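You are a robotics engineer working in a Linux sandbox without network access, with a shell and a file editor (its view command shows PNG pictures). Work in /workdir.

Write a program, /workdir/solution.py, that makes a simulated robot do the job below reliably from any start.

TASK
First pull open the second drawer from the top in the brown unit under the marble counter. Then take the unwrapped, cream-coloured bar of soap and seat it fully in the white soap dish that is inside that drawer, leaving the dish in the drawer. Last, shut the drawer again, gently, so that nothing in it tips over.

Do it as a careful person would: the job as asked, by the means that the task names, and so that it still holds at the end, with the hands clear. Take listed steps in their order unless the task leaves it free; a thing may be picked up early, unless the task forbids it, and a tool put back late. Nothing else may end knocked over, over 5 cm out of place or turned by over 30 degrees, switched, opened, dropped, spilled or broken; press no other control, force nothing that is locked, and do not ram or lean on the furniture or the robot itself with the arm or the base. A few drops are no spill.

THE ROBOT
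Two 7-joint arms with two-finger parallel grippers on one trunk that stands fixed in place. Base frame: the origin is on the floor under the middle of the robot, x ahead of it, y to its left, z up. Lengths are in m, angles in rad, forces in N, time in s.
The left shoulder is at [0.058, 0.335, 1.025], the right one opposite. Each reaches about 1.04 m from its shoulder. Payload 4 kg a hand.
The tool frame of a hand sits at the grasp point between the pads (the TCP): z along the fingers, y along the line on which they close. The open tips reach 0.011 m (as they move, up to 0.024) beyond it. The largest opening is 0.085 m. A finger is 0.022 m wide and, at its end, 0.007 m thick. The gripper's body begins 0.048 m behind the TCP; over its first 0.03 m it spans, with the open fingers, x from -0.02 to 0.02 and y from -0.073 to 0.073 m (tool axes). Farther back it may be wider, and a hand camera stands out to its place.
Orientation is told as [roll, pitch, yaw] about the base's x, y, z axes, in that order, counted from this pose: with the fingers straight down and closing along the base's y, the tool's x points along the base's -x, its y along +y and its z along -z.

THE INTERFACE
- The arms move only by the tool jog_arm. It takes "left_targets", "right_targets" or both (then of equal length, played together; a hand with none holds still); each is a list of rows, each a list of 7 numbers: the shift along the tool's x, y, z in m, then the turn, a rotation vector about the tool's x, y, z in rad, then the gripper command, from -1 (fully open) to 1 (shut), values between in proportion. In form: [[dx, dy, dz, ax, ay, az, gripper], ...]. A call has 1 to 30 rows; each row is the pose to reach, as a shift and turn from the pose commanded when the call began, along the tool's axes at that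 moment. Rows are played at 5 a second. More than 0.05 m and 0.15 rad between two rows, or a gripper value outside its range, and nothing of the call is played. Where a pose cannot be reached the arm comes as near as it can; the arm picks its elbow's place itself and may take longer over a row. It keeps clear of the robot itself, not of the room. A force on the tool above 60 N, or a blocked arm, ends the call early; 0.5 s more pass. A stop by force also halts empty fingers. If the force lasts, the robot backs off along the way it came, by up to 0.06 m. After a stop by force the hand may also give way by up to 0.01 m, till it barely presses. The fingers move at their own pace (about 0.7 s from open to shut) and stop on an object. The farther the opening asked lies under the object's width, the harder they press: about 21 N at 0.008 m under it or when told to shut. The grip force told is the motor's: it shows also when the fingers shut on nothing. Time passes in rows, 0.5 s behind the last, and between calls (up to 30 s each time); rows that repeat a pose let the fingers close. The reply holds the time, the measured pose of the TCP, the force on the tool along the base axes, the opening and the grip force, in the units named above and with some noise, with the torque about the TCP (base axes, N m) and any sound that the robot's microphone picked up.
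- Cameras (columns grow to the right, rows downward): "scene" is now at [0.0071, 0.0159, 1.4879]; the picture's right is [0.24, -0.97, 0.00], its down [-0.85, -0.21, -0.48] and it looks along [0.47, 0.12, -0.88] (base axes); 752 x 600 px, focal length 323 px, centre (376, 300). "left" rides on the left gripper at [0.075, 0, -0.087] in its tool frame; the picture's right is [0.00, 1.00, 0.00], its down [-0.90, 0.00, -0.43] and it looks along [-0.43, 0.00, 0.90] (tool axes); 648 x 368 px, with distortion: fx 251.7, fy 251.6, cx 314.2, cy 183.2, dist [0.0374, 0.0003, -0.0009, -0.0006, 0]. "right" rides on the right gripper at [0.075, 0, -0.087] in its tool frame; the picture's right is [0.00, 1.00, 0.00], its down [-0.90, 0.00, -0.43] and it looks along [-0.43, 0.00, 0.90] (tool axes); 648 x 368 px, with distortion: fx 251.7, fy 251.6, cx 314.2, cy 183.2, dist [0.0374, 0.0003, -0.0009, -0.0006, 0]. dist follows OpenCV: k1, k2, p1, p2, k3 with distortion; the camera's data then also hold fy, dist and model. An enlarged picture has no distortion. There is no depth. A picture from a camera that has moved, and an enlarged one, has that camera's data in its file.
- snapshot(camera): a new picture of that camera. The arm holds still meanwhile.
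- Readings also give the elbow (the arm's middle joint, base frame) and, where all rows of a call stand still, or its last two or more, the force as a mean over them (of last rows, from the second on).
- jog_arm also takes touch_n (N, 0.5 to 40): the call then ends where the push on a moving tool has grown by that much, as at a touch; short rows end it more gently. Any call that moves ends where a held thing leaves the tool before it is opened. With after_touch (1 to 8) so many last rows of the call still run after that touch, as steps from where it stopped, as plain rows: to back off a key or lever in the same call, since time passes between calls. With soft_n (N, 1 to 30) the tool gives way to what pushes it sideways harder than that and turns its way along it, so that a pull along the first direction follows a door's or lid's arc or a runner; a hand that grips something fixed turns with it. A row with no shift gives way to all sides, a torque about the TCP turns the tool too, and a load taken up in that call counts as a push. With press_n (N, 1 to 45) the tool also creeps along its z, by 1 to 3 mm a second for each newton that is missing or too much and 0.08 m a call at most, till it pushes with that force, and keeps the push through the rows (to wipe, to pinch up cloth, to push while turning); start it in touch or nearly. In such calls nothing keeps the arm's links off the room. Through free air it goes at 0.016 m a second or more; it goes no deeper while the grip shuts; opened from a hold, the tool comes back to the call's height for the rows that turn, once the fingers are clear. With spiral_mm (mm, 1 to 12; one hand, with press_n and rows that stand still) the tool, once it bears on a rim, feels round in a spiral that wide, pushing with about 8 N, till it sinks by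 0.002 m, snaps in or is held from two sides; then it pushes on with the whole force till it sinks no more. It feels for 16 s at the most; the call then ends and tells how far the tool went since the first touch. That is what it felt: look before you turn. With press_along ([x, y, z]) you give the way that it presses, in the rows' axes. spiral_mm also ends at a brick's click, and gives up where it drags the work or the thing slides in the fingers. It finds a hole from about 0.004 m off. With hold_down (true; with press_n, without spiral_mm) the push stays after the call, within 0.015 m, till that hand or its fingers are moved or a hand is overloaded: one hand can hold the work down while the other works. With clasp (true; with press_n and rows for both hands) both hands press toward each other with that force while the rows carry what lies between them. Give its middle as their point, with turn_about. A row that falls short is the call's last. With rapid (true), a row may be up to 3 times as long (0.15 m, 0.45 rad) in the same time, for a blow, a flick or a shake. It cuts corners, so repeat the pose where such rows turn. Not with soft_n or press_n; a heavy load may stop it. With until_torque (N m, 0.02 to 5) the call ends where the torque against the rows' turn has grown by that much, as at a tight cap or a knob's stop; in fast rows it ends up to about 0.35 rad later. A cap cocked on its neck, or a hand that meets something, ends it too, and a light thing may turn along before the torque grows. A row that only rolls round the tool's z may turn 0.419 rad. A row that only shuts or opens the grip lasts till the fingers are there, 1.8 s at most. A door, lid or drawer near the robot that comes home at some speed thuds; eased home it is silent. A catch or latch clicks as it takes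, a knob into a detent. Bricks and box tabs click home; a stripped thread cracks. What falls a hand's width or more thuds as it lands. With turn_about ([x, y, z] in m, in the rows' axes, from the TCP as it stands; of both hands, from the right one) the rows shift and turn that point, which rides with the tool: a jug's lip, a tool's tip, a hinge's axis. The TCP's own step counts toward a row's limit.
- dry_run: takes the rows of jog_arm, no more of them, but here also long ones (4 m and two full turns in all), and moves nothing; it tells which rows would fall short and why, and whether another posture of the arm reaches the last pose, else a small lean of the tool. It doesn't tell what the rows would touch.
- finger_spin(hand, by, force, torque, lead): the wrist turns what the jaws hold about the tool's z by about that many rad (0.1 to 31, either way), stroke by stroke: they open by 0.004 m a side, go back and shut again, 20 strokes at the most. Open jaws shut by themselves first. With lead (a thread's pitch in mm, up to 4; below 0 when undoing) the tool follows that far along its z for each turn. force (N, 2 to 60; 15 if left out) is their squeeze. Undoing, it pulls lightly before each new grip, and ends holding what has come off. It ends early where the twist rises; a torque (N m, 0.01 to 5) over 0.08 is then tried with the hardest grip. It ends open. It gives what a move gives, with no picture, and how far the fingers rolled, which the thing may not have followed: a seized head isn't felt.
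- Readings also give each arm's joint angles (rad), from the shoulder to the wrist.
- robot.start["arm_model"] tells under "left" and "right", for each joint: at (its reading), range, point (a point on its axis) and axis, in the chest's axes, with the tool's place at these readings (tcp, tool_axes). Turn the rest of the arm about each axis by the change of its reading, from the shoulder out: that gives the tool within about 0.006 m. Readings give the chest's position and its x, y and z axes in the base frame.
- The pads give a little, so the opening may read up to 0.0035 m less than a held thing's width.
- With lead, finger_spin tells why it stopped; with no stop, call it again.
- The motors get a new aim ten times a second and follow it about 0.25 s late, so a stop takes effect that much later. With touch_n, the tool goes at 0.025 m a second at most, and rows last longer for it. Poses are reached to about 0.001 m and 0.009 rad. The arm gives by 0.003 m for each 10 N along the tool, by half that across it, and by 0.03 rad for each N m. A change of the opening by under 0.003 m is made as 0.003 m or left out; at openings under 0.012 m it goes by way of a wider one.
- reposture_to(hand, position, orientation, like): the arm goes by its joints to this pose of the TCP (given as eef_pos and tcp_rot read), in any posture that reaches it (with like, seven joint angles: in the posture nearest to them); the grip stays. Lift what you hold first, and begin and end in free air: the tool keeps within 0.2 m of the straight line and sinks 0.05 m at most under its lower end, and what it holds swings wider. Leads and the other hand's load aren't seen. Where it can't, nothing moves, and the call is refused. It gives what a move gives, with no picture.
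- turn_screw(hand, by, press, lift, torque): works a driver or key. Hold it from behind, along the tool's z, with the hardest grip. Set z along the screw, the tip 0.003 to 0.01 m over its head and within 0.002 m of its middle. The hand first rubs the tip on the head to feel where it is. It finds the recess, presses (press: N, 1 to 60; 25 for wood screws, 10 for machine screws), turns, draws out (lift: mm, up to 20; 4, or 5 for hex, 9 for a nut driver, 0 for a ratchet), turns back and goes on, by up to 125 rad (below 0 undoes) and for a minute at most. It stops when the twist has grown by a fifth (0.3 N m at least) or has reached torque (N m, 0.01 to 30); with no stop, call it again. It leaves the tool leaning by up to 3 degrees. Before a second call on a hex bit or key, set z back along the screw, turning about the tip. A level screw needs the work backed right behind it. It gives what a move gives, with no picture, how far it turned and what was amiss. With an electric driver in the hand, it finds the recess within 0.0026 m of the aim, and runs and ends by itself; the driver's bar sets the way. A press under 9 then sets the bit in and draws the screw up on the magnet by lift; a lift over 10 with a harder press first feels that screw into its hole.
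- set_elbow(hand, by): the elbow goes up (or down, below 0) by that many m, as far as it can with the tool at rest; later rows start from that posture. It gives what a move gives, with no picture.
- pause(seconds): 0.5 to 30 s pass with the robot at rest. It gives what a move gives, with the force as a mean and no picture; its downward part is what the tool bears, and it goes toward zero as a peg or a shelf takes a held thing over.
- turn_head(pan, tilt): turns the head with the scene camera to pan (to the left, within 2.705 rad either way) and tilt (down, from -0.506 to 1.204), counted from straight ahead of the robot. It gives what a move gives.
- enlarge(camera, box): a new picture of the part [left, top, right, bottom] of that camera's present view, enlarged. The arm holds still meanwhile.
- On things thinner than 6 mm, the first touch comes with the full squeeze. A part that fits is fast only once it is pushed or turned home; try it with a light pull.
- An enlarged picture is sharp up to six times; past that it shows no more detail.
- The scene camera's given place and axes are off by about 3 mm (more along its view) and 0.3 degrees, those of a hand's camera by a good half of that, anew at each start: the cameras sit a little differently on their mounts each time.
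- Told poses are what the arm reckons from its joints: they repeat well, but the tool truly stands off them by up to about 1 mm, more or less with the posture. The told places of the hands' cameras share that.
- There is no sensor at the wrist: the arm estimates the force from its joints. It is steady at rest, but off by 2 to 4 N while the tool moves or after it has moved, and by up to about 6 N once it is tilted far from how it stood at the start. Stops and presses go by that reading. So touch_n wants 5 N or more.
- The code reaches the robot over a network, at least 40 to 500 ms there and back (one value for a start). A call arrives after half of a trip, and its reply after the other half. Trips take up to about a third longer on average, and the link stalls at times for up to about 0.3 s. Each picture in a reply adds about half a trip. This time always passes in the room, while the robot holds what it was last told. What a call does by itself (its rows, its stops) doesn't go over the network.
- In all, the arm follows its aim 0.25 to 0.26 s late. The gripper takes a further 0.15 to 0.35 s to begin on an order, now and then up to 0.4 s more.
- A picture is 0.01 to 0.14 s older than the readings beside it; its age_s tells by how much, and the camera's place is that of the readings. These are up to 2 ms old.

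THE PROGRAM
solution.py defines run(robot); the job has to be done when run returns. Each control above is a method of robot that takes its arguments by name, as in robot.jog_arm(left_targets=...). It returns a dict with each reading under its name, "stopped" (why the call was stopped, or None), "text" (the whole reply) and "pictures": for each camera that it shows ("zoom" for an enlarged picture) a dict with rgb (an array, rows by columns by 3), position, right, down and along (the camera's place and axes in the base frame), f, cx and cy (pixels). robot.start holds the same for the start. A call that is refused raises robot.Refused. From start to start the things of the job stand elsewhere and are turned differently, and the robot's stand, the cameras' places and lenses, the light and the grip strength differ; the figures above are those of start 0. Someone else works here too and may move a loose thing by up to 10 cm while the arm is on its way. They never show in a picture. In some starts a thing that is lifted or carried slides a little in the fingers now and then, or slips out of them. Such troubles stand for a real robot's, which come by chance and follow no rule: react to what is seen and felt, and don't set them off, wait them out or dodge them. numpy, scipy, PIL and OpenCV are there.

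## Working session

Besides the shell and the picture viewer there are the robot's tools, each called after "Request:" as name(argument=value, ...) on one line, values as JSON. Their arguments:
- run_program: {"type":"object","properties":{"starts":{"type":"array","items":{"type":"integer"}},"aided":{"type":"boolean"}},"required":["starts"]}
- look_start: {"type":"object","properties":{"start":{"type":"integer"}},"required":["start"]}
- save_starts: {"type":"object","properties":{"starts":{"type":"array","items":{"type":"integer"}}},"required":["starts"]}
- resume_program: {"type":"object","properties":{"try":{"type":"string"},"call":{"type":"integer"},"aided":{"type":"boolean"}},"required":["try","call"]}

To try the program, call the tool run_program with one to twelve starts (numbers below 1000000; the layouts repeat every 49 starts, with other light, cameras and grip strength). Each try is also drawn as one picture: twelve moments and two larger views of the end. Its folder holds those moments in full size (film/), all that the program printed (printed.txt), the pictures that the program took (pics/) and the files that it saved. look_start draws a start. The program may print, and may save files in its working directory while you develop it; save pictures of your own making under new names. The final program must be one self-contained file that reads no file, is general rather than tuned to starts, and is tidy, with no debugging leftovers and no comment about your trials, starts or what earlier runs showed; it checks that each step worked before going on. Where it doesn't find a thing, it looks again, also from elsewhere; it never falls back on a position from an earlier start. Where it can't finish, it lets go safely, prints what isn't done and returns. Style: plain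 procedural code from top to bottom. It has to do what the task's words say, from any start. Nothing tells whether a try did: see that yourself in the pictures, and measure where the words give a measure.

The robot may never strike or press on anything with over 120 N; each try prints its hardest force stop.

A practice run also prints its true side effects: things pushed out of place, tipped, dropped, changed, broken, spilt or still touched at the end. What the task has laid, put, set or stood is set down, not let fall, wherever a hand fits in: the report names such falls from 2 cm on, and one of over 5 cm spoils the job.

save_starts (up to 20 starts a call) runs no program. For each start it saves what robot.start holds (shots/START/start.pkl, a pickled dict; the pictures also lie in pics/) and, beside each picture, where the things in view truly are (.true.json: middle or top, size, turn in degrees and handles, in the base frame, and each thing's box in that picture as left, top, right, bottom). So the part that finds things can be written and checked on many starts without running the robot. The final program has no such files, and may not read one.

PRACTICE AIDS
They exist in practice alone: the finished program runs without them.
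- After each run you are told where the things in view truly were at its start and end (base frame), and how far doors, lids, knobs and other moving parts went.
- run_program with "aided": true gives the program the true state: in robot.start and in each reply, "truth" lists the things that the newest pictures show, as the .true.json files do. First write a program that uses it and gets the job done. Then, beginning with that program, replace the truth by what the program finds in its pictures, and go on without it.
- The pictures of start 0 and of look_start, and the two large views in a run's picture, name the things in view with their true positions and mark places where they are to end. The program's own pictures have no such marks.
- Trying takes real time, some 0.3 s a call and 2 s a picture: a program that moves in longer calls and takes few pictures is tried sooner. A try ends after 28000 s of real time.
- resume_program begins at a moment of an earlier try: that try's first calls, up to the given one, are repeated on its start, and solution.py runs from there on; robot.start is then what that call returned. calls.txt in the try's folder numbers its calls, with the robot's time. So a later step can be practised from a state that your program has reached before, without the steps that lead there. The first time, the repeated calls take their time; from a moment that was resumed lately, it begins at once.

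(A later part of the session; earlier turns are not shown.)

```bash
cd /workdir && cat src/b_motion.py
```

```text
# ---------------------------------------------------------------- arm model and planning

def arm_model(start, hand):
    told = start["arm_model"][hand]
    chest, chest_axes = np.array(start["chest position"]), np.array(start["chest axes"])
    axes = np.array(told["axis"]) @ chest_axes
    axes /= np.linalg.norm(axes, axis=1, keepdims=True)
    low, high = np.array(told["range"]).T
    return SimpleNamespace(
        at=np.array(told["at"]), low=low, high=high, axes=axes,
        cross=np.array([np.cross(np.eye(3), axis) for axis in axes]),
        points=np.array(told["point"]) @ chest_axes + chest,
        tcp=np.array(told["tcp"]) @ chest_axes + chest, rot=(np.array(told["tool_axes"]) @ chest_axes).T)


def forward(arm, postures):
    """Tool place, tool axes, joint places and joint axes for each posture."""
    rot, shift = np.tile(np.eye(3), (len(postures), 1, 1)), np.zeros((len(postures), 3))
    points, axes = [], []
    for point, axis, cross, angle in zip(arm.points, arm.axes, arm.cross, (postures - arm.at).T):
        points.append(rot @ point + shift)
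        axes.append(rot @ axis)
        angle = angle[:, None, None]
        rot = rot @ (np.eye(3) + np.sin(angle) * cross + (1 - np.cos(angle)) * (cross @ cross))
        shift = points[-1] - rot @ point
    return rot @ arm.tcp + shift, rot @ arm.rot, np.stack(points, 1), np.stack(axes, 1)


def inverse(arm, postures, pos, rot, rounds):
    """Bring the postures to the tool poses by the least joint motion; also tell which got there."""
    for _ in range(rounds):
        tcp, tool, points, axes = forward(arm, postures)
        error = np.hstack([pos - tcp, 0.3 * rotation_vector(rot @ tool.transpose(0, 2, 1))])
        effect = np.concatenate([np.cross(axes, tcp[:, None] - points), 0.3 * axes], 2)
        damped = effect.transpose(0, 2, 1) @ effect + 1e-4 * np.eye(6)
        step = (effect @ np.linalg.solve(damped, error[..., None]))[..., 0]
        step /= np.maximum(1, np.abs(step).max(1, keepdims=True) / 0.5)
        postures = np.clip(postures + step, arm.low + JOINT_MARGIN, arm.high - JOINT_MARGIN)
    return postures, np.linalg.norm(error, axis=1) < 0.001


def joints(job, hand):
    return np.array(job.reading[hand + "_joint angles"])


def arm_balls(job, hand, postures, fingers=True):
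    """Centres and radii of balls that cover the arm in each posture."""
    tcp, rot, points, _ = forward(job.arms[hand], postures)
    shoulder, elbow, wrist = points[:, None, 1], points[:, None, 3], points[:, None, 5]
    on_hand = HAND_BALLS
    if fingers:
        y = job.gap[hand] / 2
        on_hand = np.vstack([on_hand, [(0, side * (y + 0.003), 0.011, 0.013) for side in (1, -1)],
                             [(0, side * (y + 0.015), -0.035, 0.018) for side in (1, -1)]])
    centres = np.concatenate([shoulder + UPPER_ARM_BALLS[:, :1] * (elbow - shoulder),
                              elbow + FOREARM_BALLS[:, :1] * (wrist - elbow),
                              tcp[:, None] + on_hand[:, :3] @ rot.transpose(0, 2, 1)], 1)
    return centres, np.concatenate([UPPER_ARM_BALLS[:, 1], FOREARM_BALLS[:, 1], on_hand[:, 3]])


def ball_distance(centres, radii, others, other_radii):
    apart = np.linalg.norm(centres[:, :, None] - others, axis=-1)
    return (apart - radii[:, None] - other_radii).min((1, 2))


def clearance(job, hand, postures, opening, fingers):
    """Least distance of the arm from the room, the drawer, the robot's body and its own upper arm."""
    centres, radii = arm_balls(job, hand, postures, fingers)
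    drawer = [((FRONT_SETBACK - opening, -HALF_WIDTH, 0.47), (0.1, HALF_WIDTH, DRAWER_TOP_Z)),
              ((-opening - BAR_RADIUS, -0.1, BAR_Z - BAR_RADIUS), (0.1, 0.1, BAR_Z + BAR_RADIUS))]
    apart = np.minimum(box_distance(to_unit(job, centres), ROOM_BOXES + drawer), box_distance(centres, ROBOT_BOXES))
    own = np.linalg.norm(centres[:, 7:] - centres[:, :1], axis=-1) - radii[7:] - radii[0]
    return np.minimum((apart - radii).min(1), own.min(1))


def travel_clearance(job, hand, postures):
    """Clearance in free air: the fingers, the other arm and what lies on the counter count as well."""
    centres, radii = arm_balls(job, hand, postures)
    others, other_radii = arm_balls(job, OTHER[hand], joints(job, OTHER[hand])[None])
    loose = [((0.0, -HALF_WIDTH, COUNTER_Z), (0.8, 1.1, COUNTER_Z + SOAP_SIZE[2]))]
    return np.min([clearance(job, hand, postures, job.opening, True),
                   ball_distance(centres, radii, others[0], other_radii + 0.02),
                   (box_distance(to_unit(job, centres), loose) - radii).min(1)], axis=0)


def joint_length(steps):
    return np.linalg.norm(steps * [2, 2, 1.5, 1.5, 1, 1, 0.5], axis=-1)


def find_way(job, hand, goal):
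    """Postures that lead to the goal by straight, free joint moves, or None."""
    arm, start = job.arms[hand], joints(job, hand)
    margin = min(TRAVEL_MARGIN, travel_clearance(job, hand, np.array([start, goal])).min() - 0.003)

    def free(a, b):
        a, b = np.broadcast_arrays(np.atleast_2d(a), np.atleast_2d(b))
        good = np.ones(len(a), bool)
        for shares in np.linspace(0, 1, 81)[1:].reshape(8, 10).T:
            if good.any():
                path = a[good, None] + shares[:, None] * (b - a)[good, None]
                good[good] = (travel_clearance(job, hand, path.reshape(-1, 7)) > margin).reshape(-1, 8).all(1)
        return good

    if free(start, goal)[0]:
        return [goal]
    for spread in (0.2, 0.4, 0.7, 1.0, 1.4):
        via = start + job.rng.uniform(0, 1, (400, 1)) * (goal - start) + job.rng.normal(0, spread, (400, 7))
        via = np.clip(via, arm.low + JOINT_MARGIN, arm.high - JOINT_MARGIN)
        first, last = free(start, via), free(via, goal)
        if (first & last).any():
            via = via[first & last]
            return [via[np.argmin(joint_length(via - start) + joint_length(goal - via))], goal]
        if first.any() and last.any():
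            a, b = np.array(list(product(via[first], via[last]))).transpose(1, 0, 2)
            shortest = np.argsort(joint_length(a - start) + joint_length(b - a) + joint_length(goal - b))[:300]
            for k in shortest[free(a[shortest], b[shortest])]:
                return [a[k], b[k], goal]
    return None


def plan(job, hand, options):
    """Ways to do a piece of work with one hand, the best first.

    Each option has a cost and a chain of (place, axes, drawer's opening) that the tool runs along in
    straight lines. It begins and ends in free air. A plan adds the posture to begin in, and the postures
    that the arm then passes through.
    """
    arm, now, seeds = job.arms[hand], joints(job, hand), 30
    pos, rot, opening = (np.array([[link[k] for link in o.chain] for o in options]) for k in range(3))
    stretch = np.linalg.norm(pos - 0.309 * rot[..., 2] - arm.points[1], axis=-1).max(1)
    which = np.repeat(np.flatnonzero(stretch < 0.73), seeds)
    if not len(which):
        return []
    guess = job.rng.uniform([-1.6, 0, -1.8, 0.4, -3, -2, -3], [1.6, 1.9, 1.8, 2.3, 3, 2, 3], (len(which), 7))
    guess[::seeds] = now
    postures, good = inverse(arm, guess, pos[which, 0], rot[which, 0], 30)
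    good &= clearance(job, hand, postures, opening[0, 0], True) > TRAVEL_MARGIN - 0.005
    which, trail, least = which[good], postures[good, None], np.full(good.sum(), 0.05)
    for k in range(pos.shape[1] - 1):
        shift, swing = pos[:, k + 1] - pos[:, k], rotation_vector(rot[:, k + 1] @ rot[:, k].transpose(0, 2, 1))
        steps = int(max(np.linalg.norm(shift, axis=1).max() / 0.025, np.linalg.norm(swing, axis=1).max() / 0.12)) + 1
        for share in np.arange(1, steps + 1) / steps:
            if not len(which):
                return []
            postures, good = inverse(arm, trail[:, -1], pos[which, k] + share * shift[which],
                                     turn(share * swing[which]) @ rot[which, k], 3)
            slid = opening[0, k] + share * (opening[0, k + 1] - opening[0, k])
            least = np.minimum(least, clearance(job, hand, postures, slid, False))
            good &= (least > WORK_MARGIN) & (np.abs(postures - trail[:, -1]).max(1) < 0.35)
            which, least, trail = which[good], least[good], np.concatenate([trail, postures[:, None]], 1)[good]
    if not len(which):
        return []
    slack = np.minimum(trail - arm.low, arm.high - trail).min((1, 2))
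    cost = (np.array([o.cost for o in options])[which] + 0.15 * joint_length(trail[:, 0] - now)
            - 30 * least - 5 * np.minimum(slack, 0.5))
    good = (slack > JOINT_MARGIN + 0.01) & (clearance(job, hand, trail[:, -1], opening[0, -1], True) > 0.015)
    return [SimpleNamespace(**{**vars(options[which[k]]), "cost": cost[k], "hand": hand, "trail": trail[k]})
            for k in np.argsort(cost) if good[k]][:12]


def plan_either_hand(job, options):
    return sorted((p for hand in HANDS for p in plan(job, hand, options)), key=lambda p: p.cost)


# ---------------------------------------------------------------- moving

def tool_pose(job, hand):
    rot = Rotation.from_euler("xyz", job.reading[hand + "_tcp_rot"]).as_matrix() @ FINGERS_DOWN
    return np.array(job.reading[hand + "_eef_pos"]), rot


def finger_gap(job, hand):
    return job.reading[hand + "_finger_gap"]


def grip_command(job, hand):
    return float(np.clip(1 - 2 * job.gap[hand] / OPEN_GAP, -1, 1))


def jog(job, hand, shift, swing, step, **settings):
    """Shift and turn the tool in its own axes, in one call. Tell whether it got all the way."""
    count = int(np.clip(np.ceil(max(np.linalg.norm(shift) / step, np.linalg.norm(swing) / 0.12)), 1, 30))
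    rows = [[*(np.r_[shift, swing] * k / count).tolist(), grip_command(job, hand)] for k in range(1, count + 1)]
    job.reading = job.robot.jog_arm(**{hand + "_targets": rows}, **settings)
    return not job.reading["stopped"] and not any("out of reach" in key for key in job.reading)


def glide(job, hand, pos, rot, step=0.03, **settings):
    """Move the tool in a straight line to a pose. Tell whether it got there."""
    now, tool = tool_pose(job, hand)
    return jog(job, hand, (pos - now) @ tool, rotation_vector(tool.T @ rot), step, **settings)


def set_fingers(job, hand, gap):
    job.gap[hand] = gap
    job.reading = job.robot.jog_arm(**{hand + "_targets": [[0, 0, 0, 0, 0, 0, grip_command(job, hand)]] * 4})


def hops(arm, start, goal):
    """Split a joint move into hops over each of which the tool stays near a straight line."""
    for count in range(1, 9):
        path = np.linspace(start, goal, 8 * count + 1)
        tcp = forward(arm, path)[0]
        legs = [tcp[k:k + 9] for k in range(0, 8 * count, 8)]
        if all(np.linalg.norm(leg - np.linspace(leg[0], leg[-1], 9), axis=1).max() < 0.1
               and leg[:, 2].min() > leg[[0, -1], 2].min() - 0.025 for leg in legs):
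            break
    return path[8::8]


def travel(job, hand, goal):
    """Take the arm through free air into a posture. Tell whether it got there."""
    arm, way = job.arms[hand], find_way(job, hand, goal)
    if way is None:
        return False
    for stop in way:
        for posture in hops(arm, joints(job, hand), stop):
            (pos,), (rot,), _, _ = forward(arm, posture[None])
            angles = Rotation.from_matrix(rot @ FINGERS_DOWN).as_euler("xyz")
            try:
                job.reading = job.robot.reposture_to(hand=hand, position=pos.tolist(), orientation=angles.tolist(),
                                                     like=posture.tolist())
            except job.robot.Refused:
                return False
            if job.reading["stopped"] or joint_length(joints(job, hand) - posture) > 0.5:
                return False
    return True


def make_way(job, hand, centres, radii):
    """Move an arm out of these balls, if it is in them, by as little as will do."""
    arm, now = job.arms[hand], joints(job, hand)
    if ball_distance(*arm_balls(job, hand, now[None]), centres, radii)[0] > 0:
        return True
    for spread in (0.15, 0.3, 0.45, 0.6, 0.9):
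        postures = np.clip(now + job.rng.normal(0, spread, (1500, 7)) * [1, 1, 1, 1, 0.5, 0.5, 0],
                           arm.low + 2 * JOINT_MARGIN, arm.high - 2 * JOINT_MARGIN)
        postures = postures[travel_clearance(job, hand, postures) > 1.6 * TRAVEL_MARGIN]
        postures = postures[np.argsort(joint_length(postures - now))]
        postures = [p for p in postures if ball_distance(*arm_balls(job, hand, p[None]), centres, radii)[0] > 0.015]
        if any(travel(job, hand, posture) for posture in postures[:3]):
            return True
    return False


def clear_view(job, points):
    """Move both arms out of the scene camera's lines of sight to these points."""
    lines = np.linspace(job.eye, np.array(points), 16)[2:].reshape(-1, 3)
    for hand in HANDS:
        make_way(job, hand, lines, np.full(len(lines), 0.02))


def can_follow(job, hand, chain):
    """Ask the robot whether it can run along a chain from its present posture."""
    now, tool = tool_pose(job, hand)
    rows = [[*((pos - now) @ tool).tolist(), *rotation_vector(tool.T @ rot).tolist(), grip_command(job, hand)]
            for pos, rot, _ in chain]
    return not any("fall short" in key for key in job.robot.dry_run(**{hand + "_targets": rows}))


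def begin(job, plans, gap):
    """Take up the first plan that the robot can carry out: the other arm makes way, this one gets ready."""
    for chosen in plans[:8]:
        hand = chosen.hand
        centres, radii = arm_balls(job, hand, np.vstack([chosen.trail[::3], chosen.trail[-1]]))
        if not make_way(job, OTHER[hand], centres.reshape(-1, 3), np.tile(radii, len(centres)) + 0.06):
            continue
        if job.gap[hand] != gap:
            set_fingers(job, hand, gap)
        if travel(job, hand, chosen.trail[0]) and can_follow(job, hand, chosen.chain):
            return chosen
    return None
```

```bash
cd /workdir && cat src/c_vision.py
```

```text
# ---------------------------------------------------------------- pictures

def make_view(picture):
    """A picture as logarithmic brightness, blueness and redness, so that contrasts don't depend on the light."""
    red, green, blue = np.log(picture["rgb"].astype(np.float32) + 4).transpose(2, 0, 1)
    return SimpleNamespace(
        colour=np.dstack([(red + green + blue) / 3, blue - (red + green) / 2, red - green]),
        hidden=np.zeros(red.shape, np.uint8), eye=np.array(picture["position"]),
        axes=np.column_stack([picture["right"], picture["down"], picture["along"]]),
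        focal=np.array([picture["f"], picture.get("fy", picture["f"])]),
        centre=np.array([picture["cx"], picture["cy"]]), dist=picture.get("dist", np.zeros(5)))


def project(view, points):
    x, y, depth = np.moveaxis((points - view.eye) @ view.axes, -1, 0)
    x, y = (np.clip(c / np.maximum(depth, 1e-3), -3, 3) for c in (x, y))
    k1, k2, p1, p2, k3 = view.dist
    r2 = x * x + y * y
    radial = 1 + r2 * (k1 + r2 * (k2 + r2 * k3))
    return np.stack([x * radial + 2 * p1 * x * y + p2 * (r2 + 2 * x * x),
                     y * radial + 2 * p2 * x * y + p1 * (r2 + 2 * y * y)], -1) * view.focal + view.centre


def smoothed(view, near, blur):
    """The view blurred by so many metres as seen at a place; what is hidden has no value."""
    sigma = blur * view.focal[0] / np.linalg.norm(near - view.eye)
    image = cv2.GaussianBlur(view.colour, (0, 0), max(sigma, 0.5))
    image[view.hidden > 0] = np.nan
    return image


def sample(view, image, points):
    return cv2.remap(image, project(view, points).astype(np.float32), None, cv2.INTER_LINEAR,
                     borderValue=(np.nan,) * 3)


def hide(view, points):
    cv2.fillConvexPoly(view.hidden, cv2.convexHull(np.int32(np.round(project(view, points)))), 1)


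def hand_view(job, hand):
    """A new picture from a hand's camera, with the fingers masked out."""
    view = make_view(job.robot.snapshot(camera=hand)["pictures"][hand])
    pos, rot = tool_pose(job, hand)
    y = finger_gap(job, hand) / 2
    tip = 0.026 - 6.5 * y * y
    for side in (1, -1):
        pad = [(x, side * (y + dy), z) for x in (-0.012, 0.012) for dy, z in ((0, tip), (0.009, tip), (0, tip - 0.04))]
        links = [(x, side * dy, z) for x in (-0.015, 0.018) for dy, z in (
            (y - 0.002, tip - 0.038), (y + 0.022, tip - 0.036), (0.06 + y / 3, -0.062), (y / 2, -0.055))]
        for part in (pad, links):
            hide(view, pos + np.array(part) @ rot.T)
    hide(view, pos + np.array([(x, y, -0.046) for x in (-0.02, 0.018) for y in (-0.03, 0.03)]) @ rot.T)
    return view


def scene_view(job, points):
    """A new picture from the head, enlarged round these places. The head turns if they are out of its sight."""
    height, width = job.scene.hidden.shape
    pixels = project(job.scene, points)
    if pixels.min() < 0 or (pixels > [width, height]).any():
        ahead = points.mean(0) - job.scene.eye
        turn_head(job, np.arctan2(ahead[1], ahead[0]), np.arctan2(-ahead[2], np.hypot(*ahead[:2])))
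        pixels = project(job.scene, points)
    box = np.clip([pixels.min(0), pixels.max(0)], 0, [width, height]).astype(int).ravel()
    return make_view(job.robot.enlarge(camera="scene", box=box.tolist())["pictures"]["zoom"])


def turn_head(job, pan, tilt):
    job.reading = job.robot.turn_head(pan=float(pan), tilt=float(np.clip(tilt, 0, 1.2)))
    job.scene = make_view(job.robot.snapshot(camera="scene")["pictures"]["scene"])


# ---------------------------------------------------------------- shapes and fitting them to pictures
#
# A shape gives, for an eye's place in the thing's own frame, pairs of points just inside and just outside
# its outlines. Its judge turns the colour differences over those pairs into marks of at most 1.

def round_outline(corners, count):
    """Evenly spaced points on a closed line."""
    closed = np.vstack([corners, corners[:1]])
    run = np.r_[0, np.cumsum(np.linalg.norm(np.diff(closed, axis=0), axis=1))]
    at = np.linspace(0, run[-1], count, endpoint=False)
    return np.column_stack([np.interp(at, run, column) for column in closed.T])


def rounded_distance(x, y, size, radius):
    """Signed distance from the outline of a rectangle with rounded corners."""
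    dx, dy = np.abs(x) - size[0] / 2 + radius, np.abs(y) - size[1] / 2 + radius
    return np.hypot(np.maximum(dx, 0), np.maximum(dy, 0)) + np.minimum(np.maximum(dx, dy), 0) - radius


def soap_surface():
    def power(values, exponent):
        return np.sign(values) * np.abs(values) ** exponent

    around, above = np.meshgrid(np.linspace(0, 2 * np.pi, 64, endpoint=False), np.linspace(-1.5, 1.5, 17))
    girth = power(np.cos(above), SOAP_ROUNDING[1])
    surface = np.dstack([girth * power(np.cos(around), SOAP_ROUNDING[0]),
                         girth * power(np.sin(around), SOAP_ROUNDING[0]), power(np.sin(above), SOAP_ROUNDING[1])])
    return surface.reshape(-1, 3) * SOAP_SIZE / 2


def soap_shape(eye, width):
    surface, sight = soap_surface(), -eye / np.linalg.norm(eye)
    across = np.linalg.svd(sight[None])[2][1:]
    flat = (surface - eye) @ across.T / ((surface - eye) @ sight)[:, None]
    outline = round_outline(surface[cv2.convexHull(np.float32(flat), returnPoints=False)[:, 0]], 64)
    outward = np.cross(np.roll(outline, 1, 0) - np.roll(outline, -1, 0), outline - eye)
    outward *= (np.sign((outward * outline).sum(1)) / np.linalg.norm(outward, axis=1))[:, None]
    return outline - width * outward, outline + width * outward


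def judge_soap(step):
    return np.tanh(np.hypot(np.maximum(step[..., 0], -0.5 * step[..., 0]) / 0.15, step[..., 1] / 0.07))


def dish_shape(eye, width):
    angles = np.linspace(0, 2 * np.pi, 64, endpoint=False) + np.pi / 64
    round_about = np.column_stack([np.cos(angles), np.sin(angles)])
    corners = np.sign(round_about) * (DISH_SIZE[:2] / 2 - DISH_CORNER) + (DISH_CORNER - RIM_WIDTH / 2) * round_about
    rim = round_outline(np.column_stack([corners, np.zeros(64)]), 60)
    outward = np.cross(np.roll(rim, -1, 0) - np.roll(rim, 1, 0), UP)
    outward *= (width + RIM_WIDTH / 2) / np.linalg.norm(outward, axis=1, keepdims=True)
    return np.vstack([rim, rim[::2]]), np.vstack([rim + outward, (rim - outward)[::2]])


def judge_dish(step):
    return np.tanh(step[..., 0] / 0.12)


def bars_shape(eye, width, heights=BAR_HEIGHTS):
    inner, outer = [], []
    for height in heights:
        middle = np.array([0, 0, height - BAR_Z])
        across = np.cross([0, 1, 0], middle - eye)
        across /= np.linalg.norm(across)
        line = middle + np.outer(np.linspace(-0.47, 0.47, 14) * BAR_LENGTH, [0, 1, 0])
        for side in (1, -1):
            end = middle + np.outer(np.linspace(-0.5, 0.5, 4) * BAR_RADIUS, across)
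            inner += [line + side * (BAR_RADIUS - width) * across, end + [0, side * (BAR_LENGTH / 2 - 2 * width), 0]]
            outer += [line + side * (BAR_RADIUS + width) * across, end + [0, side * (BAR_LENGTH / 2 + 2 * width), 0]]
    return np.vstack(inner), np.vstack(outer)


def second_bar_shape(eye, width):
    return bars_shape(eye, width, [BAR_Z])


def judge_bars(step):
    return np.tanh(np.maximum(step[..., 0], -0.5 * step[..., 0]) / 0.5)


def fit(job, view, shape, judge, pos, rot, play, widths=(0.003, 0.002, 0.0015, 0.0012, 0.0012)):
    """Move a shape, by about play (three shifts and three turns in its own axes), to where it fits a view best."""
    for k, width in enumerate(widths):
        image = smoothed(view, pos, 0.5 * width)
        trials = job.rng.uniform(-1, 1, (1200 if k == 0 else 400, 6)) * play * 0.42 ** k
        trials[0] = 0
        places, turns = pos + trials[:, :3] @ rot.T, rot @ turn(trials[:, 3:])
        inner, outer = (sample(view, image, places[:, None] + points @ turns.transpose(0, 2, 1))
                        for points in shape((view.eye - pos) @ rot, width))
        marks = judge(inner - outer)
        seen = np.isfinite(marks).mean(1)
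        scores = np.nan_to_num(marks).mean(1) / np.maximum(seen, 0.3)
        best = np.argmax(scores * (0.8 + 0.2 * seen))
        pos, rot = places[best], turns[best]
    return SimpleNamespace(pos=pos, rot=rot, yaw=np.arctan2(rot[1, 0], rot[0, 0]), score=scores[best], seen=seen[best])


def peaks(scores, apart, count):
    """Indices of the highest values of a stack of maps, each some cells away from the others."""
    best, found = scores.max(0), []
    for _ in range(count):
        row, column = np.unravel_index(np.argmax(best), best.shape)
        found.append((scores[:, row, column].argmax(), row, column))
        best[max(row - apart, 0):row + apart, max(column - apart, 0):column + apart] = -np.inf
    return found


def search(job, view, area, height, feature, template, count):
    """Likely (place, yaw) of a level thing within an area (inward from, to, left from, to) of the unit's frame."""
    cell, border = 0.002, 38
    inward, left = (np.arange(low - border * cell, high + border * cell, cell) for low, high in (area[:2], area[2:]))
    grid = from_unit(job, np.stack(np.meshgrid(inward, left, [height], indexing="ij"), -1)[:, :, 0])
    signs = np.nan_to_num(feature(sample(view, smoothed(view, grid.mean((0, 1)), 0.001), grid)))
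    x, y = np.mgrid[-border:border + 1, -border:border + 1] * cell
    yaws = np.linspace(0, np.pi, 36, endpoint=False)
    scores = np.array([cv2.filter2D(signs, -1, template(x * np.cos(a) + y * np.sin(a), y * np.cos(a) - x * np.sin(a)))
                       for a in yaws])[:, border:-border, border:-border]
    return [(grid[row + border, column + border], job.heading + yaws[k]) for k, row, column in peaks(scores, 7, count)]


def search_dish(job, view, area):
    def bright_lines(image):
        return np.tanh((image[..., 0] - cv2.blur(image[..., 0], (5, 5))) / 0.04)

    def rim_line(x, y):
        return np.exp(-((rounded_distance(x, y, DISH_SIZE, DISH_CORNER) + RIM_WIDTH / 2) / 0.002) ** 2)

    fits = [fit(job, view, dish_shape, judge_dish, pos, yawed(yaw), [0.004, 0.004, 0, 0, 0, 0.07], (0.002, 0.0015, 0.0015))
            for pos, yaw in search(job, view, area, RIM_Z, bright_lines, rim_line, 4)]
    return max(fits, key=lambda found: found.score * np.sqrt(found.seen))


def soap_colour(view, found):
    """How much bluer than its surroundings a fitted bar is, and how uneven its own hue is."""
    image = smoothed(view, found.pos, 0.0015)
    eye = (view.eye - found.pos) @ found.rot
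    edge, around = soap_shape(eye, 0.012)
    inside, around = (sample(view, image, (found.pos + points @ found.rot.T)[None])[0]
                      for points in (np.vstack([edge * share for share in (1.3, 1, 0.6, 0.2)]), around))
    inside, around = inside[np.isfinite(inside[:, 0])], around[np.isfinite(around[:, 0])]
    if min(len(inside), len(around)) < 20:
        return np.zeros(3), np.inf
    return np.median(inside, 0) - np.median(around, 0), inside[:, 1:].std(0).sum()


def search_soap(job, view, area, floor):
    def edges(image):
        slopes = [cv2.Sobel(image, -1, *order, scale=0.25) for order in ((1, 0), (0, 1))]
        return np.tanh(np.sqrt(sum((s[..., 0] / 0.2) ** 2 + (s[..., 1] / 0.07) ** 2 for s in slopes)))

    def bare_outline(x, y):
        distance = rounded_distance(x, y, SOAP_SIZE + 0.002, 0.02)
        line, beside = np.exp(-(distance / 0.003) ** 2), (np.abs(np.abs(distance) - 0.011) < 0.004)
        return line / line.sum() - 0.7 * beside / beside.sum()

    fits = [fit(job, view, soap_shape, judge_soap, pos, yawed(yaw), [0.006, 0.006, 0, 0, 0, 0.15])
            for pos, yaw in search(job, view, area, floor + SOAP_SIZE[2] / 2, edges, bare_outline, 6)]
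    for found in fits:
        found.tint, found.uneven = soap_colour(view, found)
    return fits


def search_unit(job, view):
    """Likely (place of the second handle, heading) of the four handles, one above the other, in a view."""
    image, cell = smoothed(view, view.eye + view.axes[:, 2], 0.002), 0.004
    headings, maps, grids = np.radians(np.arange(-100, 101, 2.5)), [], []
    inward, left = np.meshgrid(np.arange(0.25, 1.1, cell), np.arange(-0.9, 0.9, 2.5 * cell), indexing="ij")
    for heading in headings:
        grids.append(np.dstack([inward, left, 0 * left]) @ yawed(heading).T)
        bars = []
        for height in BAR_HEIGHTS:
            level = sample(view, image, grids[-1] + height * UP)[..., 0]
            ridge = level - np.maximum(np.roll(level, 4, 0), np.roll(level, -4, 0))
            ridge = np.nan_to_num(np.tanh(ridge / 0.25))
            bars.append(1.5 * cv2.blur(ridge, (20, 1)) - 0.5 * cv2.blur(np.maximum(ridge, 0), (30, 1)))
        maps.append(np.mean(bars, 0) + 0.5 * np.min(bars, 0))
    return [(grids[k][row, column] + BAR_Z * UP, headings[k]) for k, row, column in peaks(np.array(maps), 8, 3)], np.sort([m.max() for m in maps])[-1]
```

```bash
cd /workdir && cat src/d_task.py src/c_truth.py src/z_dev.py
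```

```text
# ---------------------------------------------------------------- the drawer

def bar_grip(job, opening, pitch, lean, camera_side):
    """Poses in free air, just off the bar and round it, for a hand that points down by pitch and aside by lean."""
    inward, left, _ = yawed(job.heading).T
    z, x = inward * np.cos(pitch) - UP * np.sin(pitch), camera_side * left
    rot = np.column_stack([x, np.cross(z, x), z]) @ turn([0, lean, 0])
    held = from_unit(job, [-opening, 0, BAR_Z]) - 0.006 * z
    off = held - 0.03 * z
    free = off + (0.08 * UP if pitch > 0.9 else -0.07 * z)
    return [(pos, rot, opening) for pos in (free, off, held)]


def plan_stroke(job, goal):
    """Plans for sliding the drawer as far toward the goal as one grip on its handle allows."""
    grips = list(product(np.radians([35, 55, 65]), np.radians([0, -25, 25]), (1, -1)))
    for end in np.linspace(goal, job.opening, int(abs(goal - job.opening) / 0.025) + 2)[:-1]:
        options = [SimpleNamespace(chain=bar_grip(job, job.opening, *grip) + bar_grip(job, end, *grip)[::-1],
                                   grip=grip, end=end, cost=abs(grip[1]) + abs(grip[0] - 0.6))
                   for grip in grips if grip[0] < 0.9 or min(end, job.opening) > 0.06]
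        plans = plan_either_hand(job, options)
        if plans:
            return plans
    return []


def slide_held_drawer(job, hand, end):
    """Slide the gripped drawer to an opening: slowly, and slower still near its catch."""
    inward = yawed(job.heading)[:, 0]
    shut_at = tool_pose(job, hand)[0] @ inward + job.opening
    aim = job.opening
    stops = np.arange(0.03, FULL_OPENING + 0.2, 0.1)
    stops = sorted(stops[(stops > min(aim, end) + 0.005) & (stops < max(aim, end) - 0.005)], reverse=bool(end < aim))
    for stop in [*stops, end]:
        step = 0.002 if max(aim, stop) < 0.04 else 0.007
        went = jog(job, hand, (aim - stop) * inward @ tool_pose(job, hand)[1], np.zeros(3), step)
        if finger_gap(job, hand) < BAR_RADIUS:
            return False
        aim, job.opening = stop, shut_at - tool_pose(job, hand)[0] @ inward
        if not went:
            return False
    return True


def press_home(job, hand):
    """Ease the gripped drawer against its stop. Tell whether the stop was felt."""
    inward = yawed(job.heading)[:, 0]
    before = tool_pose(job, hand)[0]
    jog(job, hand, 0.015 * inward @ tool_pose(job, hand)[1], np.zeros(3), 0.001, touch_n=14)
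    job.opening -= (tool_pose(job, hand)[0] - before) @ inward
    return bool(job.reading["stopped"]) and abs(job.opening) < 0.006


def stroke(job, plans):
    """Grip the handle, slide the drawer as planned and let go. Tell whether all of that worked."""
    chosen = begin(job, plans, BAR_GAP)
    if chosen is None:
        return False
    hand = chosen.hand
    if not see_handle(job, hand):
        return False
    _, off, held = bar_grip(job, job.opening, *chosen.grip)
    worked = glide(job, hand, *off[:2], step=0.015) and glide(job, hand, *held[:2], step=0.005, touch_n=10)
    if worked:
        set_fingers(job, hand, SHUT_GAP)
        worked = BAR_RADIUS < finger_gap(job, hand) < 3 * BAR_RADIUS and slide_held_drawer(job, hand, chosen.end)
        if worked and chosen.end == 0:
            worked = press_home(job, hand)
        set_fingers(job, hand, BAR_GAP)
    free, off, held = bar_grip(job, job.opening, *chosen.grip)
    glide(job, hand, tool_pose(job, hand)[0] + off[0] - held[0], off[1], step=0.01)
    glide(job, hand, *free[:2], step=0.02)
    return worked


def widest_opening(job):
    """How far the drawer can come out and still keep off the robot's column."""
    inward, left, _ = to_unit(job, np.zeros(3))
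    beside = max(abs(left) - HALF_WIDTH, 0)
    return min(FULL_OPENING, -inward - np.sqrt(max(0.16 ** 2 - beside ** 2, 0)))


def open_drawer(job):
    goal = widest_opening(job)
    for _ in range(6):
        if job.opening > goal - 0.035:
            return
        plans = plan_stroke(job, goal)
        if not plans:
            break
        stroke(job, plans)
    if job.opening < 0.22:
        raise Trouble("the drawer could not be pulled open")


def shut_drawer(job):
    for _ in range(7):
        plans = plan_stroke(job, 0.0)
        if stroke(job, plans) and plans[0].end == 0:
            return
    raise Trouble("the drawer could not be pushed home")


# ---------------------------------------------------------------- the soap

def soap_grip(centre, yaw, tilt):
    """Tool pose with the pads on the long sides of a level bar of soap; tilt leans the hand along the bar."""
    rot = yawed(yaw) @ turn([0, tilt, 0]) @ FINGERS_DOWN
    return centre - 0.014 * rot[:, 2], rot


def carry_chain(job, soap, yaw, tilt, target, swing):
    """The tool's way down to the soap, low over the counter to the target while it turns, and up again."""
    pick, pick_rot = soap_grip(soap, yaw, tilt)
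    put, put_rot = soap_grip(target, yaw + swing, tilt)
    height = max(pick[2], put[2], COUNTER_Z + 0.03) + 0.03
    lifted, over = np.r_[pick[:2], height], np.r_[put[:2], height]
    inward, left, _ = to_unit(job, lifted)
    bend = from_unit(job, [min(inward, 0.07), np.clip(left, -0.22, 0.22), height])
    if target[2] > COUNTER_Z or inward < 0:
        bend = (lifted + over) / 2
    links = [(pick - 0.09 * pick_rot[:, 2], pick_rot), (pick, pick_rot), (lifted, pick_rot),
             (bend, yawed(swing / 2) @ pick_rot), (over, put_rot), (put, put_rot), (put + 0.12 * UP, put_rot)]
    return [(pos, rot, job.opening) for pos, rot in links]


def plan_carry(job, soap, target, tilts):
    """Plans for bringing the soap from one (centre, yaw) to another in a single grip."""
    least = half_turn_wrap(target[1] - soap[1])
    options = [SimpleNamespace(chain=carry_chain(job, soap[0], yaw, tilt, target[0], swing), yaw=yaw, tilt=tilt,
                               swing=swing, target=target, cost=3 * abs(tilt) + 0.2 * abs(swing))
               for yaw, tilt, swing in product((soap[1], soap[1] + np.pi), np.radians(tilts),
                                               (least, least - np.copysign(np.pi, least)))]
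    return plan_either_hand(job, options)


def plan_soap(job, soap, seat):
    """Plans for bringing the soap into the dish or, failing that, to a spot on the counter from where it can be."""
    upright, leaning = (0, -10, 10, -20, 20), (0, -20, 20, -35, 35, -50, 50)
    plans = plan_carry(job, soap, seat, upright)
    if plans:
        return plans
    spots = [(from_unit(job, [0.07, left, COUNTER_Z + SOAP_SIZE[2] / 2]), job.heading + yaw)
             for left, yaw in product((0.1, 0.2, 0.0, 0.3, -0.1), np.radians([0, 90, 45, -45]))]
    for onward in (upright[:1], upright):
        for spot in spots:
            plans = plan_carry(job, spot, seat, onward) and plan_carry(job, soap, spot, leaning)
            if plans:
                return plans
    return []


def holding_soap(job, hand):
    return abs(finger_gap(job, hand) - SOAP_SIZE[1]) < 0.007


def carry(job, chosen, soap):
    """Pick the soap up and set it down as planned. Tell whether it was set down."""
    hand, (target, target_yaw) = chosen.hand, chosen.target
    in_dish = target[2] < COUNTER_Z
    yaw = chosen.yaw + half_turn_wrap(soap[1] - chosen.yaw)
    swing = chosen.swing + half_turn_wrap(target_yaw - yaw - chosen.swing)
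    ready, pick, lifted, bend, over, put, away = [link[:2] for link in
                                                  carry_chain(job, soap[0], yaw, chosen.tilt, target, swing)]
    if not (glide(job, hand, pick[0] - 0.04 * pick[1][:, 2], pick[1]) and glide(job, hand, *pick, 0.008, touch_n=10)):
        glide(job, hand, *ready)
        return False
    set_fingers(job, hand, SHUT_GAP)
    if not holding_soap(job, hand):
        set_fingers(job, hand, OPEN_GAP)
        glide(job, hand, *ready)
        return False
    hover = (put[0] + (0.08 if in_dish else 0.03) * UP, put[1])
    for pose, step in ((lifted, 0.01), (bend, 0.025), (over, 0.025), (hover, 0.025)):
        glide(job, hand, *pose, step)
        if not holding_soap(job, hand):
            return False
    centre, axes, seat = see_load(job, hand, chosen.tilt, in_dish)
    if seat is not None:
        target, target_yaw = seat
    facing = yaw + swing + half_turn_wrap(target_yaw - yaw - swing)
    rot = yawed(facing) @ axes.T
    pos = target - rot @ centre
    glide(job, hand, pos + 0.025 * UP, rot, 0.015)
    glide(job, hand, pos - 0.006 * UP, rot, 0.003, touch_n=6)
    set_fingers(job, hand, finger_gap(job, hand) + 0.01)
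    glide(job, hand, tool_pose(job, hand)[0] + 0.04 * UP, rot, 0.01)
    job.gap[hand] = OPEN_GAP
    glide(job, hand, *away)
    return True


def seat_soap(job):
    for _ in range(8):
        soap, seat = survey(job)
        chosen = begin(job, plan_soap(job, soap, seat), OPEN_GAP)
        if chosen is None:
            continue
        soap = see_soap(job, chosen.hand, soap)
        if carry(job, chosen, soap) and chosen.target is seat and see_seated(job, chosen.hand, seat):
            return
    raise Trouble("the soap could not be seated in the dish")


# ---------------------------------------------------------------- the job

def run(robot):
    start = robot.start
    job = SimpleNamespace(robot=robot, reading=start, rng=np.random.default_rng(0), opening=0.0,
                          eye=start["pictures"]["scene"]["position"],
                          arms={hand: arm_model(start, hand) for hand in HANDS},
                          gap={hand: OPEN_GAP for hand in HANDS})
    try:
        find_unit(job)
        open_drawer(job)
        seat_soap(job)
        shut_drawer(job)
    except Trouble as trouble:
        print("Not done:", trouble)
def _thing(tr,name,key='centre'):
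    t=[t for t in tr if name in t['name'] and key in t]; return t[0] if t else None
def _zoom(job,pt,w):
    p=job.robot.snapshot(camera='scene')['pictures']['scene'] if not hasattr(job,'scene') else job.scene
    d=pt-p['position']; u=p['cx']+p['f']*d@p['right']/(d@p['along']); v=p['cy']+p['f']*d@p['down']/(d@p['along'])
    w=w*p['f']/(d@p['along'])
    return job.robot.enlarge(camera='scene',box=[max(0,int(u-w)),max(0,int(v-w*.8)),min(752,int(u+w)),min(600,int(v+w*.8))])
def find_unit(job):
    t=_thing(job.robot.start['truth'],'second'); job.origin=np.r_[t['handles'][0][:2],0]; job.heading=np.arctan2(-t['axis'][1],-t['axis'][0])
    job.scene=job.robot.start['pictures']['scene']; job.known={}
    TAG[0]='unit'; _zoom(job,from_unit(job,[0,0,0.5]),0.3)
def see_handle(job,hand):
    TAG[0]='handle'; job.robot.snapshot(camera=hand); return True
def _remember(job,r):
    for n in('bar of soap','soap dish'):
        t=_thing(r['truth'],n)
        if t: job.known[n]=(np.array(t['centre']),np.radians(t['yaw']),t.get('tilt'))
def survey(job):
    clear_view(job,from_unit(job,[[u,v,0.55] for u in (0.13-job.opening,0.22-job.opening) for v in(-0.2,0,0.15)]+[[0.12,v,0.76] for v in(-0.1,0.1,0.3)]))
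    TAG[0]='drawer'; _remember(job,_zoom(job,from_unit(job,[0.18-job.opening,0,0.55]),0.33))
    TAG[0]='counter'; _remember(job,_zoom(job,from_unit(job,[0.15,0.15,0.75]),0.45))
    d=job.known['soap dish']
    return job.known['bar of soap'][:2],(np.r_[d[0][:2],SEAT_Z+0.015],d[1])
def see_soap(job,hand,soap):
    TAG[0]='soap'; _remember(job,job.robot.snapshot(camera=hand)); return job.known['bar of soap'][:2]
def see_load(job,hand,tilt,in_dish):
    TAG[0]='load'; _remember(job,job.robot.snapshot(camera=hand))
    pos,rot=soap_grip(np.zeros(3),0,tilt); p,R=tool_pose(job,hand); d=job.known['soap dish']
    return (job.known['bar of soap'][0]-p)@R,rot.T,((np.r_[d[0][:2],SEAT_Z+0.015],d[1]) if in_dish else None)
def see_seated(job,hand,seat):
    TAG[0]='seated'; _remember(job,job.robot.snapshot(camera=hand)); return True




import pickle as _pk, time as _tm, sys as _sys, traceback as _tb
TAG=['']
class _Spy:
    def __init__(s,robot): s._r=robot; s.start=robot.start; s.Refused=robot.Refused; s.log=[]; s.last=robot.start; s.t=_tm.process_time()
    def __getattr__(s,name):
        def call(**kw):
            st=[f.name for f in _tb.extract_stack()[:-1]]; st=st[st.index('run')+2:] if 'run' in st else st
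            f=_sys._getframe(1); job=None
            while f and job is None: job=f.f_locals.get('job'); f=f.f_back
            e=dict(name=name,kw=kw,stack='>'.join(st),cpu=_tm.process_time()-s.t,tag=TAG[0],origin=getattr(job,'origin',None),heading=getattr(job,'heading',None),opening=getattr(job,'opening',None))
            s.log.append(e)
            try: r=getattr(s._r,name)(**kw)
            except s.Refused as ex: e['refused']=str(ex); raise
            finally: s.t=_tm.process_time()
            e['r']={k:v for k,v in r.items() if k!='text'}
            if 'clock' in r: s.last=r
            e['state']={k:v for k,v in s.last.items() if k not in('text','pictures','truth','arm_model')}
            return r
        return call
NOTES=[]
_run=run
def run(robot):
    spy=_Spy(robot); NOTES.append(spy)
    try: _run(spy)
    finally: _pk.dump(dict(start=robot.start,log=spy.log),open('log.pkl','wb'))
```

```bash
cd /workdir && cat lib.py data.py t_unit.py showlog.py mont.py; nproc; free -g
```

```text
import types,sys,numpy as np
V=types.ModuleType('V')
exec(''.join(open(f'/workdir/src/{n}.py').read() for n in('a_head','b_motion','c_vision')),V.__dict__)
def mkjob(x):
    e=x['e']; job=types.SimpleNamespace(rng=np.random.default_rng(0),origin=e['origin'],heading=e['heading'],opening=e['opening'],reading=e['state'])
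    job.robot=types.SimpleNamespace(snapshot=lambda camera:{'pictures':{camera:x['pic']}})
    hand=e['kw']['camera']
    return job,hand,(V.hand_view(job,hand) if hand!='scene' else V.make_view(x['pic']))
def draw(x,view,pts,col,img=None,z=1):
    import cv2; from data import bright
    if img is None:
        img=bright(x['pic']['rgb']); img[view.hidden>0]=img[view.hidden>0]//2+np.array([0,0,90],'uint8'); img=cv2.resize(img,None,fx=z,fy=z)
    for p in V.project(view,pts): cv2.circle(img,tuple(int(c) for c in (p+.5)*z),1,col,-1)
    return img
import pickle,glob,numpy as np,cv2
def items(tag,pat='runs/00[89]_*'):
    for d in sorted(glob.glob(pat)):
        try: D=pickle.load(open(d+'/log.pkl','rb'))
        except FileNotFoundError: continue
        for i,e in enumerate(D['log']):
            if e.get('tag')==tag and e.get('name') in('snapshot','enlarge') and 'r' in e:
                pic=list(e['r']['pictures'].values())[0]
                yield dict(run=d,i=i+1,e=e,pic=pic,truth=e['r'].get('truth',[]),start=D['start'],name=d.split('start')[1]+':'+str(i+1))
def thing(tr,name):
    t=[t for t in tr if name==t['name']]
    if not t: return None
    t=t[-1]; return np.array(t.get('centre',t.get('top'))),np.radians(t.get('yaw',0)),t.get('tilt',0)
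def bright(a):
    a=a/255.; return ((a/max(np.percentile(a,99.5),.1)).clip(0,1)**0.7*255).astype('uint8')
def sheet(ims,cols,w,out,labels=None):
    ims=[cv2.resize(i,(w,int(i.shape[0]*w/i.shape[1])),interpolation=cv2.INTER_AREA) for i in ims]
    h=max(i.shape[0] for i in ims); W=np.zeros((h*((len(ims)+cols-1)//cols),w*cols,3),'uint8')
    for k,i in enumerate(ims):
        i=i.copy()
        if labels: cv2.putText(i,labels[k],(4,14),0,0.45,(255,0,255),1)
        W[k//cols*h:k//cols*h+i.shape[0],k%cols*w:k%cols*w+w]=i
    cv2.imwrite(out,W[...,::-1],[cv2.IMWRITE_JPEG_QUALITY,90])
from lib import *; from data import *
import json,time
for s in range(36):
    d=pickle.load(open(f'shots/{s}/start.pkl','rb')); t=[t for t in json.load(open(f'shots/{s}/pics/000_scene.true.json'))['things'] if t['name'].startswith('second')][0]
    H=np.array(t['handles'][0]); hd=np.arctan2(-t['axis'][1],-t['axis'][0]); job=types.SimpleNamespace(rng=np.random.default_rng(0))
    t0=time.time(); v=V.make_view(d['pictures']['scene']); c,sc=V.search_unit(job,v)
    fs=[V.fit(job,v,V.bars_shape,V.judge_bars,p,V.yawed(h),[.006,.015,0,0,0,.05],(.004,.004,.004)) for p,h in c]
    print(s,f'{time.time()-t0:.1f}s {sc:.2f}',*[f"{(((f.pos-H)@V.yawed(hd))[:2]*1000).round().tolist()} {np.degrees(f.yaw-hd):.1f} s{f.score:.2f} |" for f in fs[:2]])
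import pickle,sys,numpy as np
np.set_printoptions(precision=2,suppress=True,linewidth=200)
mode=sys.argv[1]
for d in sys.argv[2:]:
  D=pickle.load(open(d+'/log.pkl','rb')); print('==',d,'cpu max',round(max(e['cpu'] for e in D['log']),1))
  for i,e in enumerate(D['log']):
    if 'note' in e:
        if mode in('all','note','odd'): print('   note',e['note'])
        continue
    r=e.get('r',{}); kw=e['kw']
    h=kw.get('hand') or ('left' if 'left_targets' in kw else 'right')
    ex={k[:30]:str(v)[:120] for k,v in r.items() if k not in D['start'] and not any(w in k for w in('allow a turn','taken','truth','mean','every row','enlarg','stopped in'))}
    if e['name']=='enlarge' or ex.get('heard')=='click': ex={}
    stopped=r.get('stopped')
    expected=stopped and 'as much as was asked' in stopped and kw.get('touch_n')!=10
    odd=e.get('refused') or (stopped and not expected) or ex
    if mode=='odd':
        if not odd: continue
    elif '-' in mode:
        a,b=map(int,mode.split('-'))
        if not a<=i+1<=b: continue
    elif mode!='all' and mode not in e['stack']: continue
    s=f"{i+1} {e['name'][:5]} {'>'.join(e['stack'].split('>')[-3:])}"
    if 'clock' in r: s+=f" t{r['clock']:.0f} {h[0]} {np.round(r[h+'_eef_pos'],3).tolist()} F{r[h+'_contact_force']} g{r[h+'_finger_gap']} o{e['opening'] or 0:.3f}"
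    if e['name'].startswith('repos') and r: s+=f" q{np.array(r[h+'_joint angles'])}"
    print(s,e.get('refused','')[:200],str(stopped or '')[:110],ex or '')
import sys,numpy as np
from PIL import Image
out,cols,w=sys.argv[1],int(sys.argv[2]),int(sys.argv[3]); fs=sys.argv[4:]
ims=[Image.open(f).convert('RGB') for f in fs]
ims=[i.resize((w,int(i.height*w/i.width)),Image.LANCZOS) for i in ims]
h=max(i.height for i in ims); W=Image.new('RGB',(w*cols,h*((len(ims)+cols-1)//cols)))
for k,i in enumerate(ims):
    a=np.array(i)/255.; a=(a/max(np.percentile(a,99.5),.2)).clip(0,1)**0.7
    W.paste(Image.fromarray((a*255).astype('uint8')),((k%cols)*w,(k//cols)*h))
W.save(out,quality=90)
2
               total        used        free      shared  buff/cache   available
Mem:               3           0           3           0           0           3
Swap:              0           0           0
```

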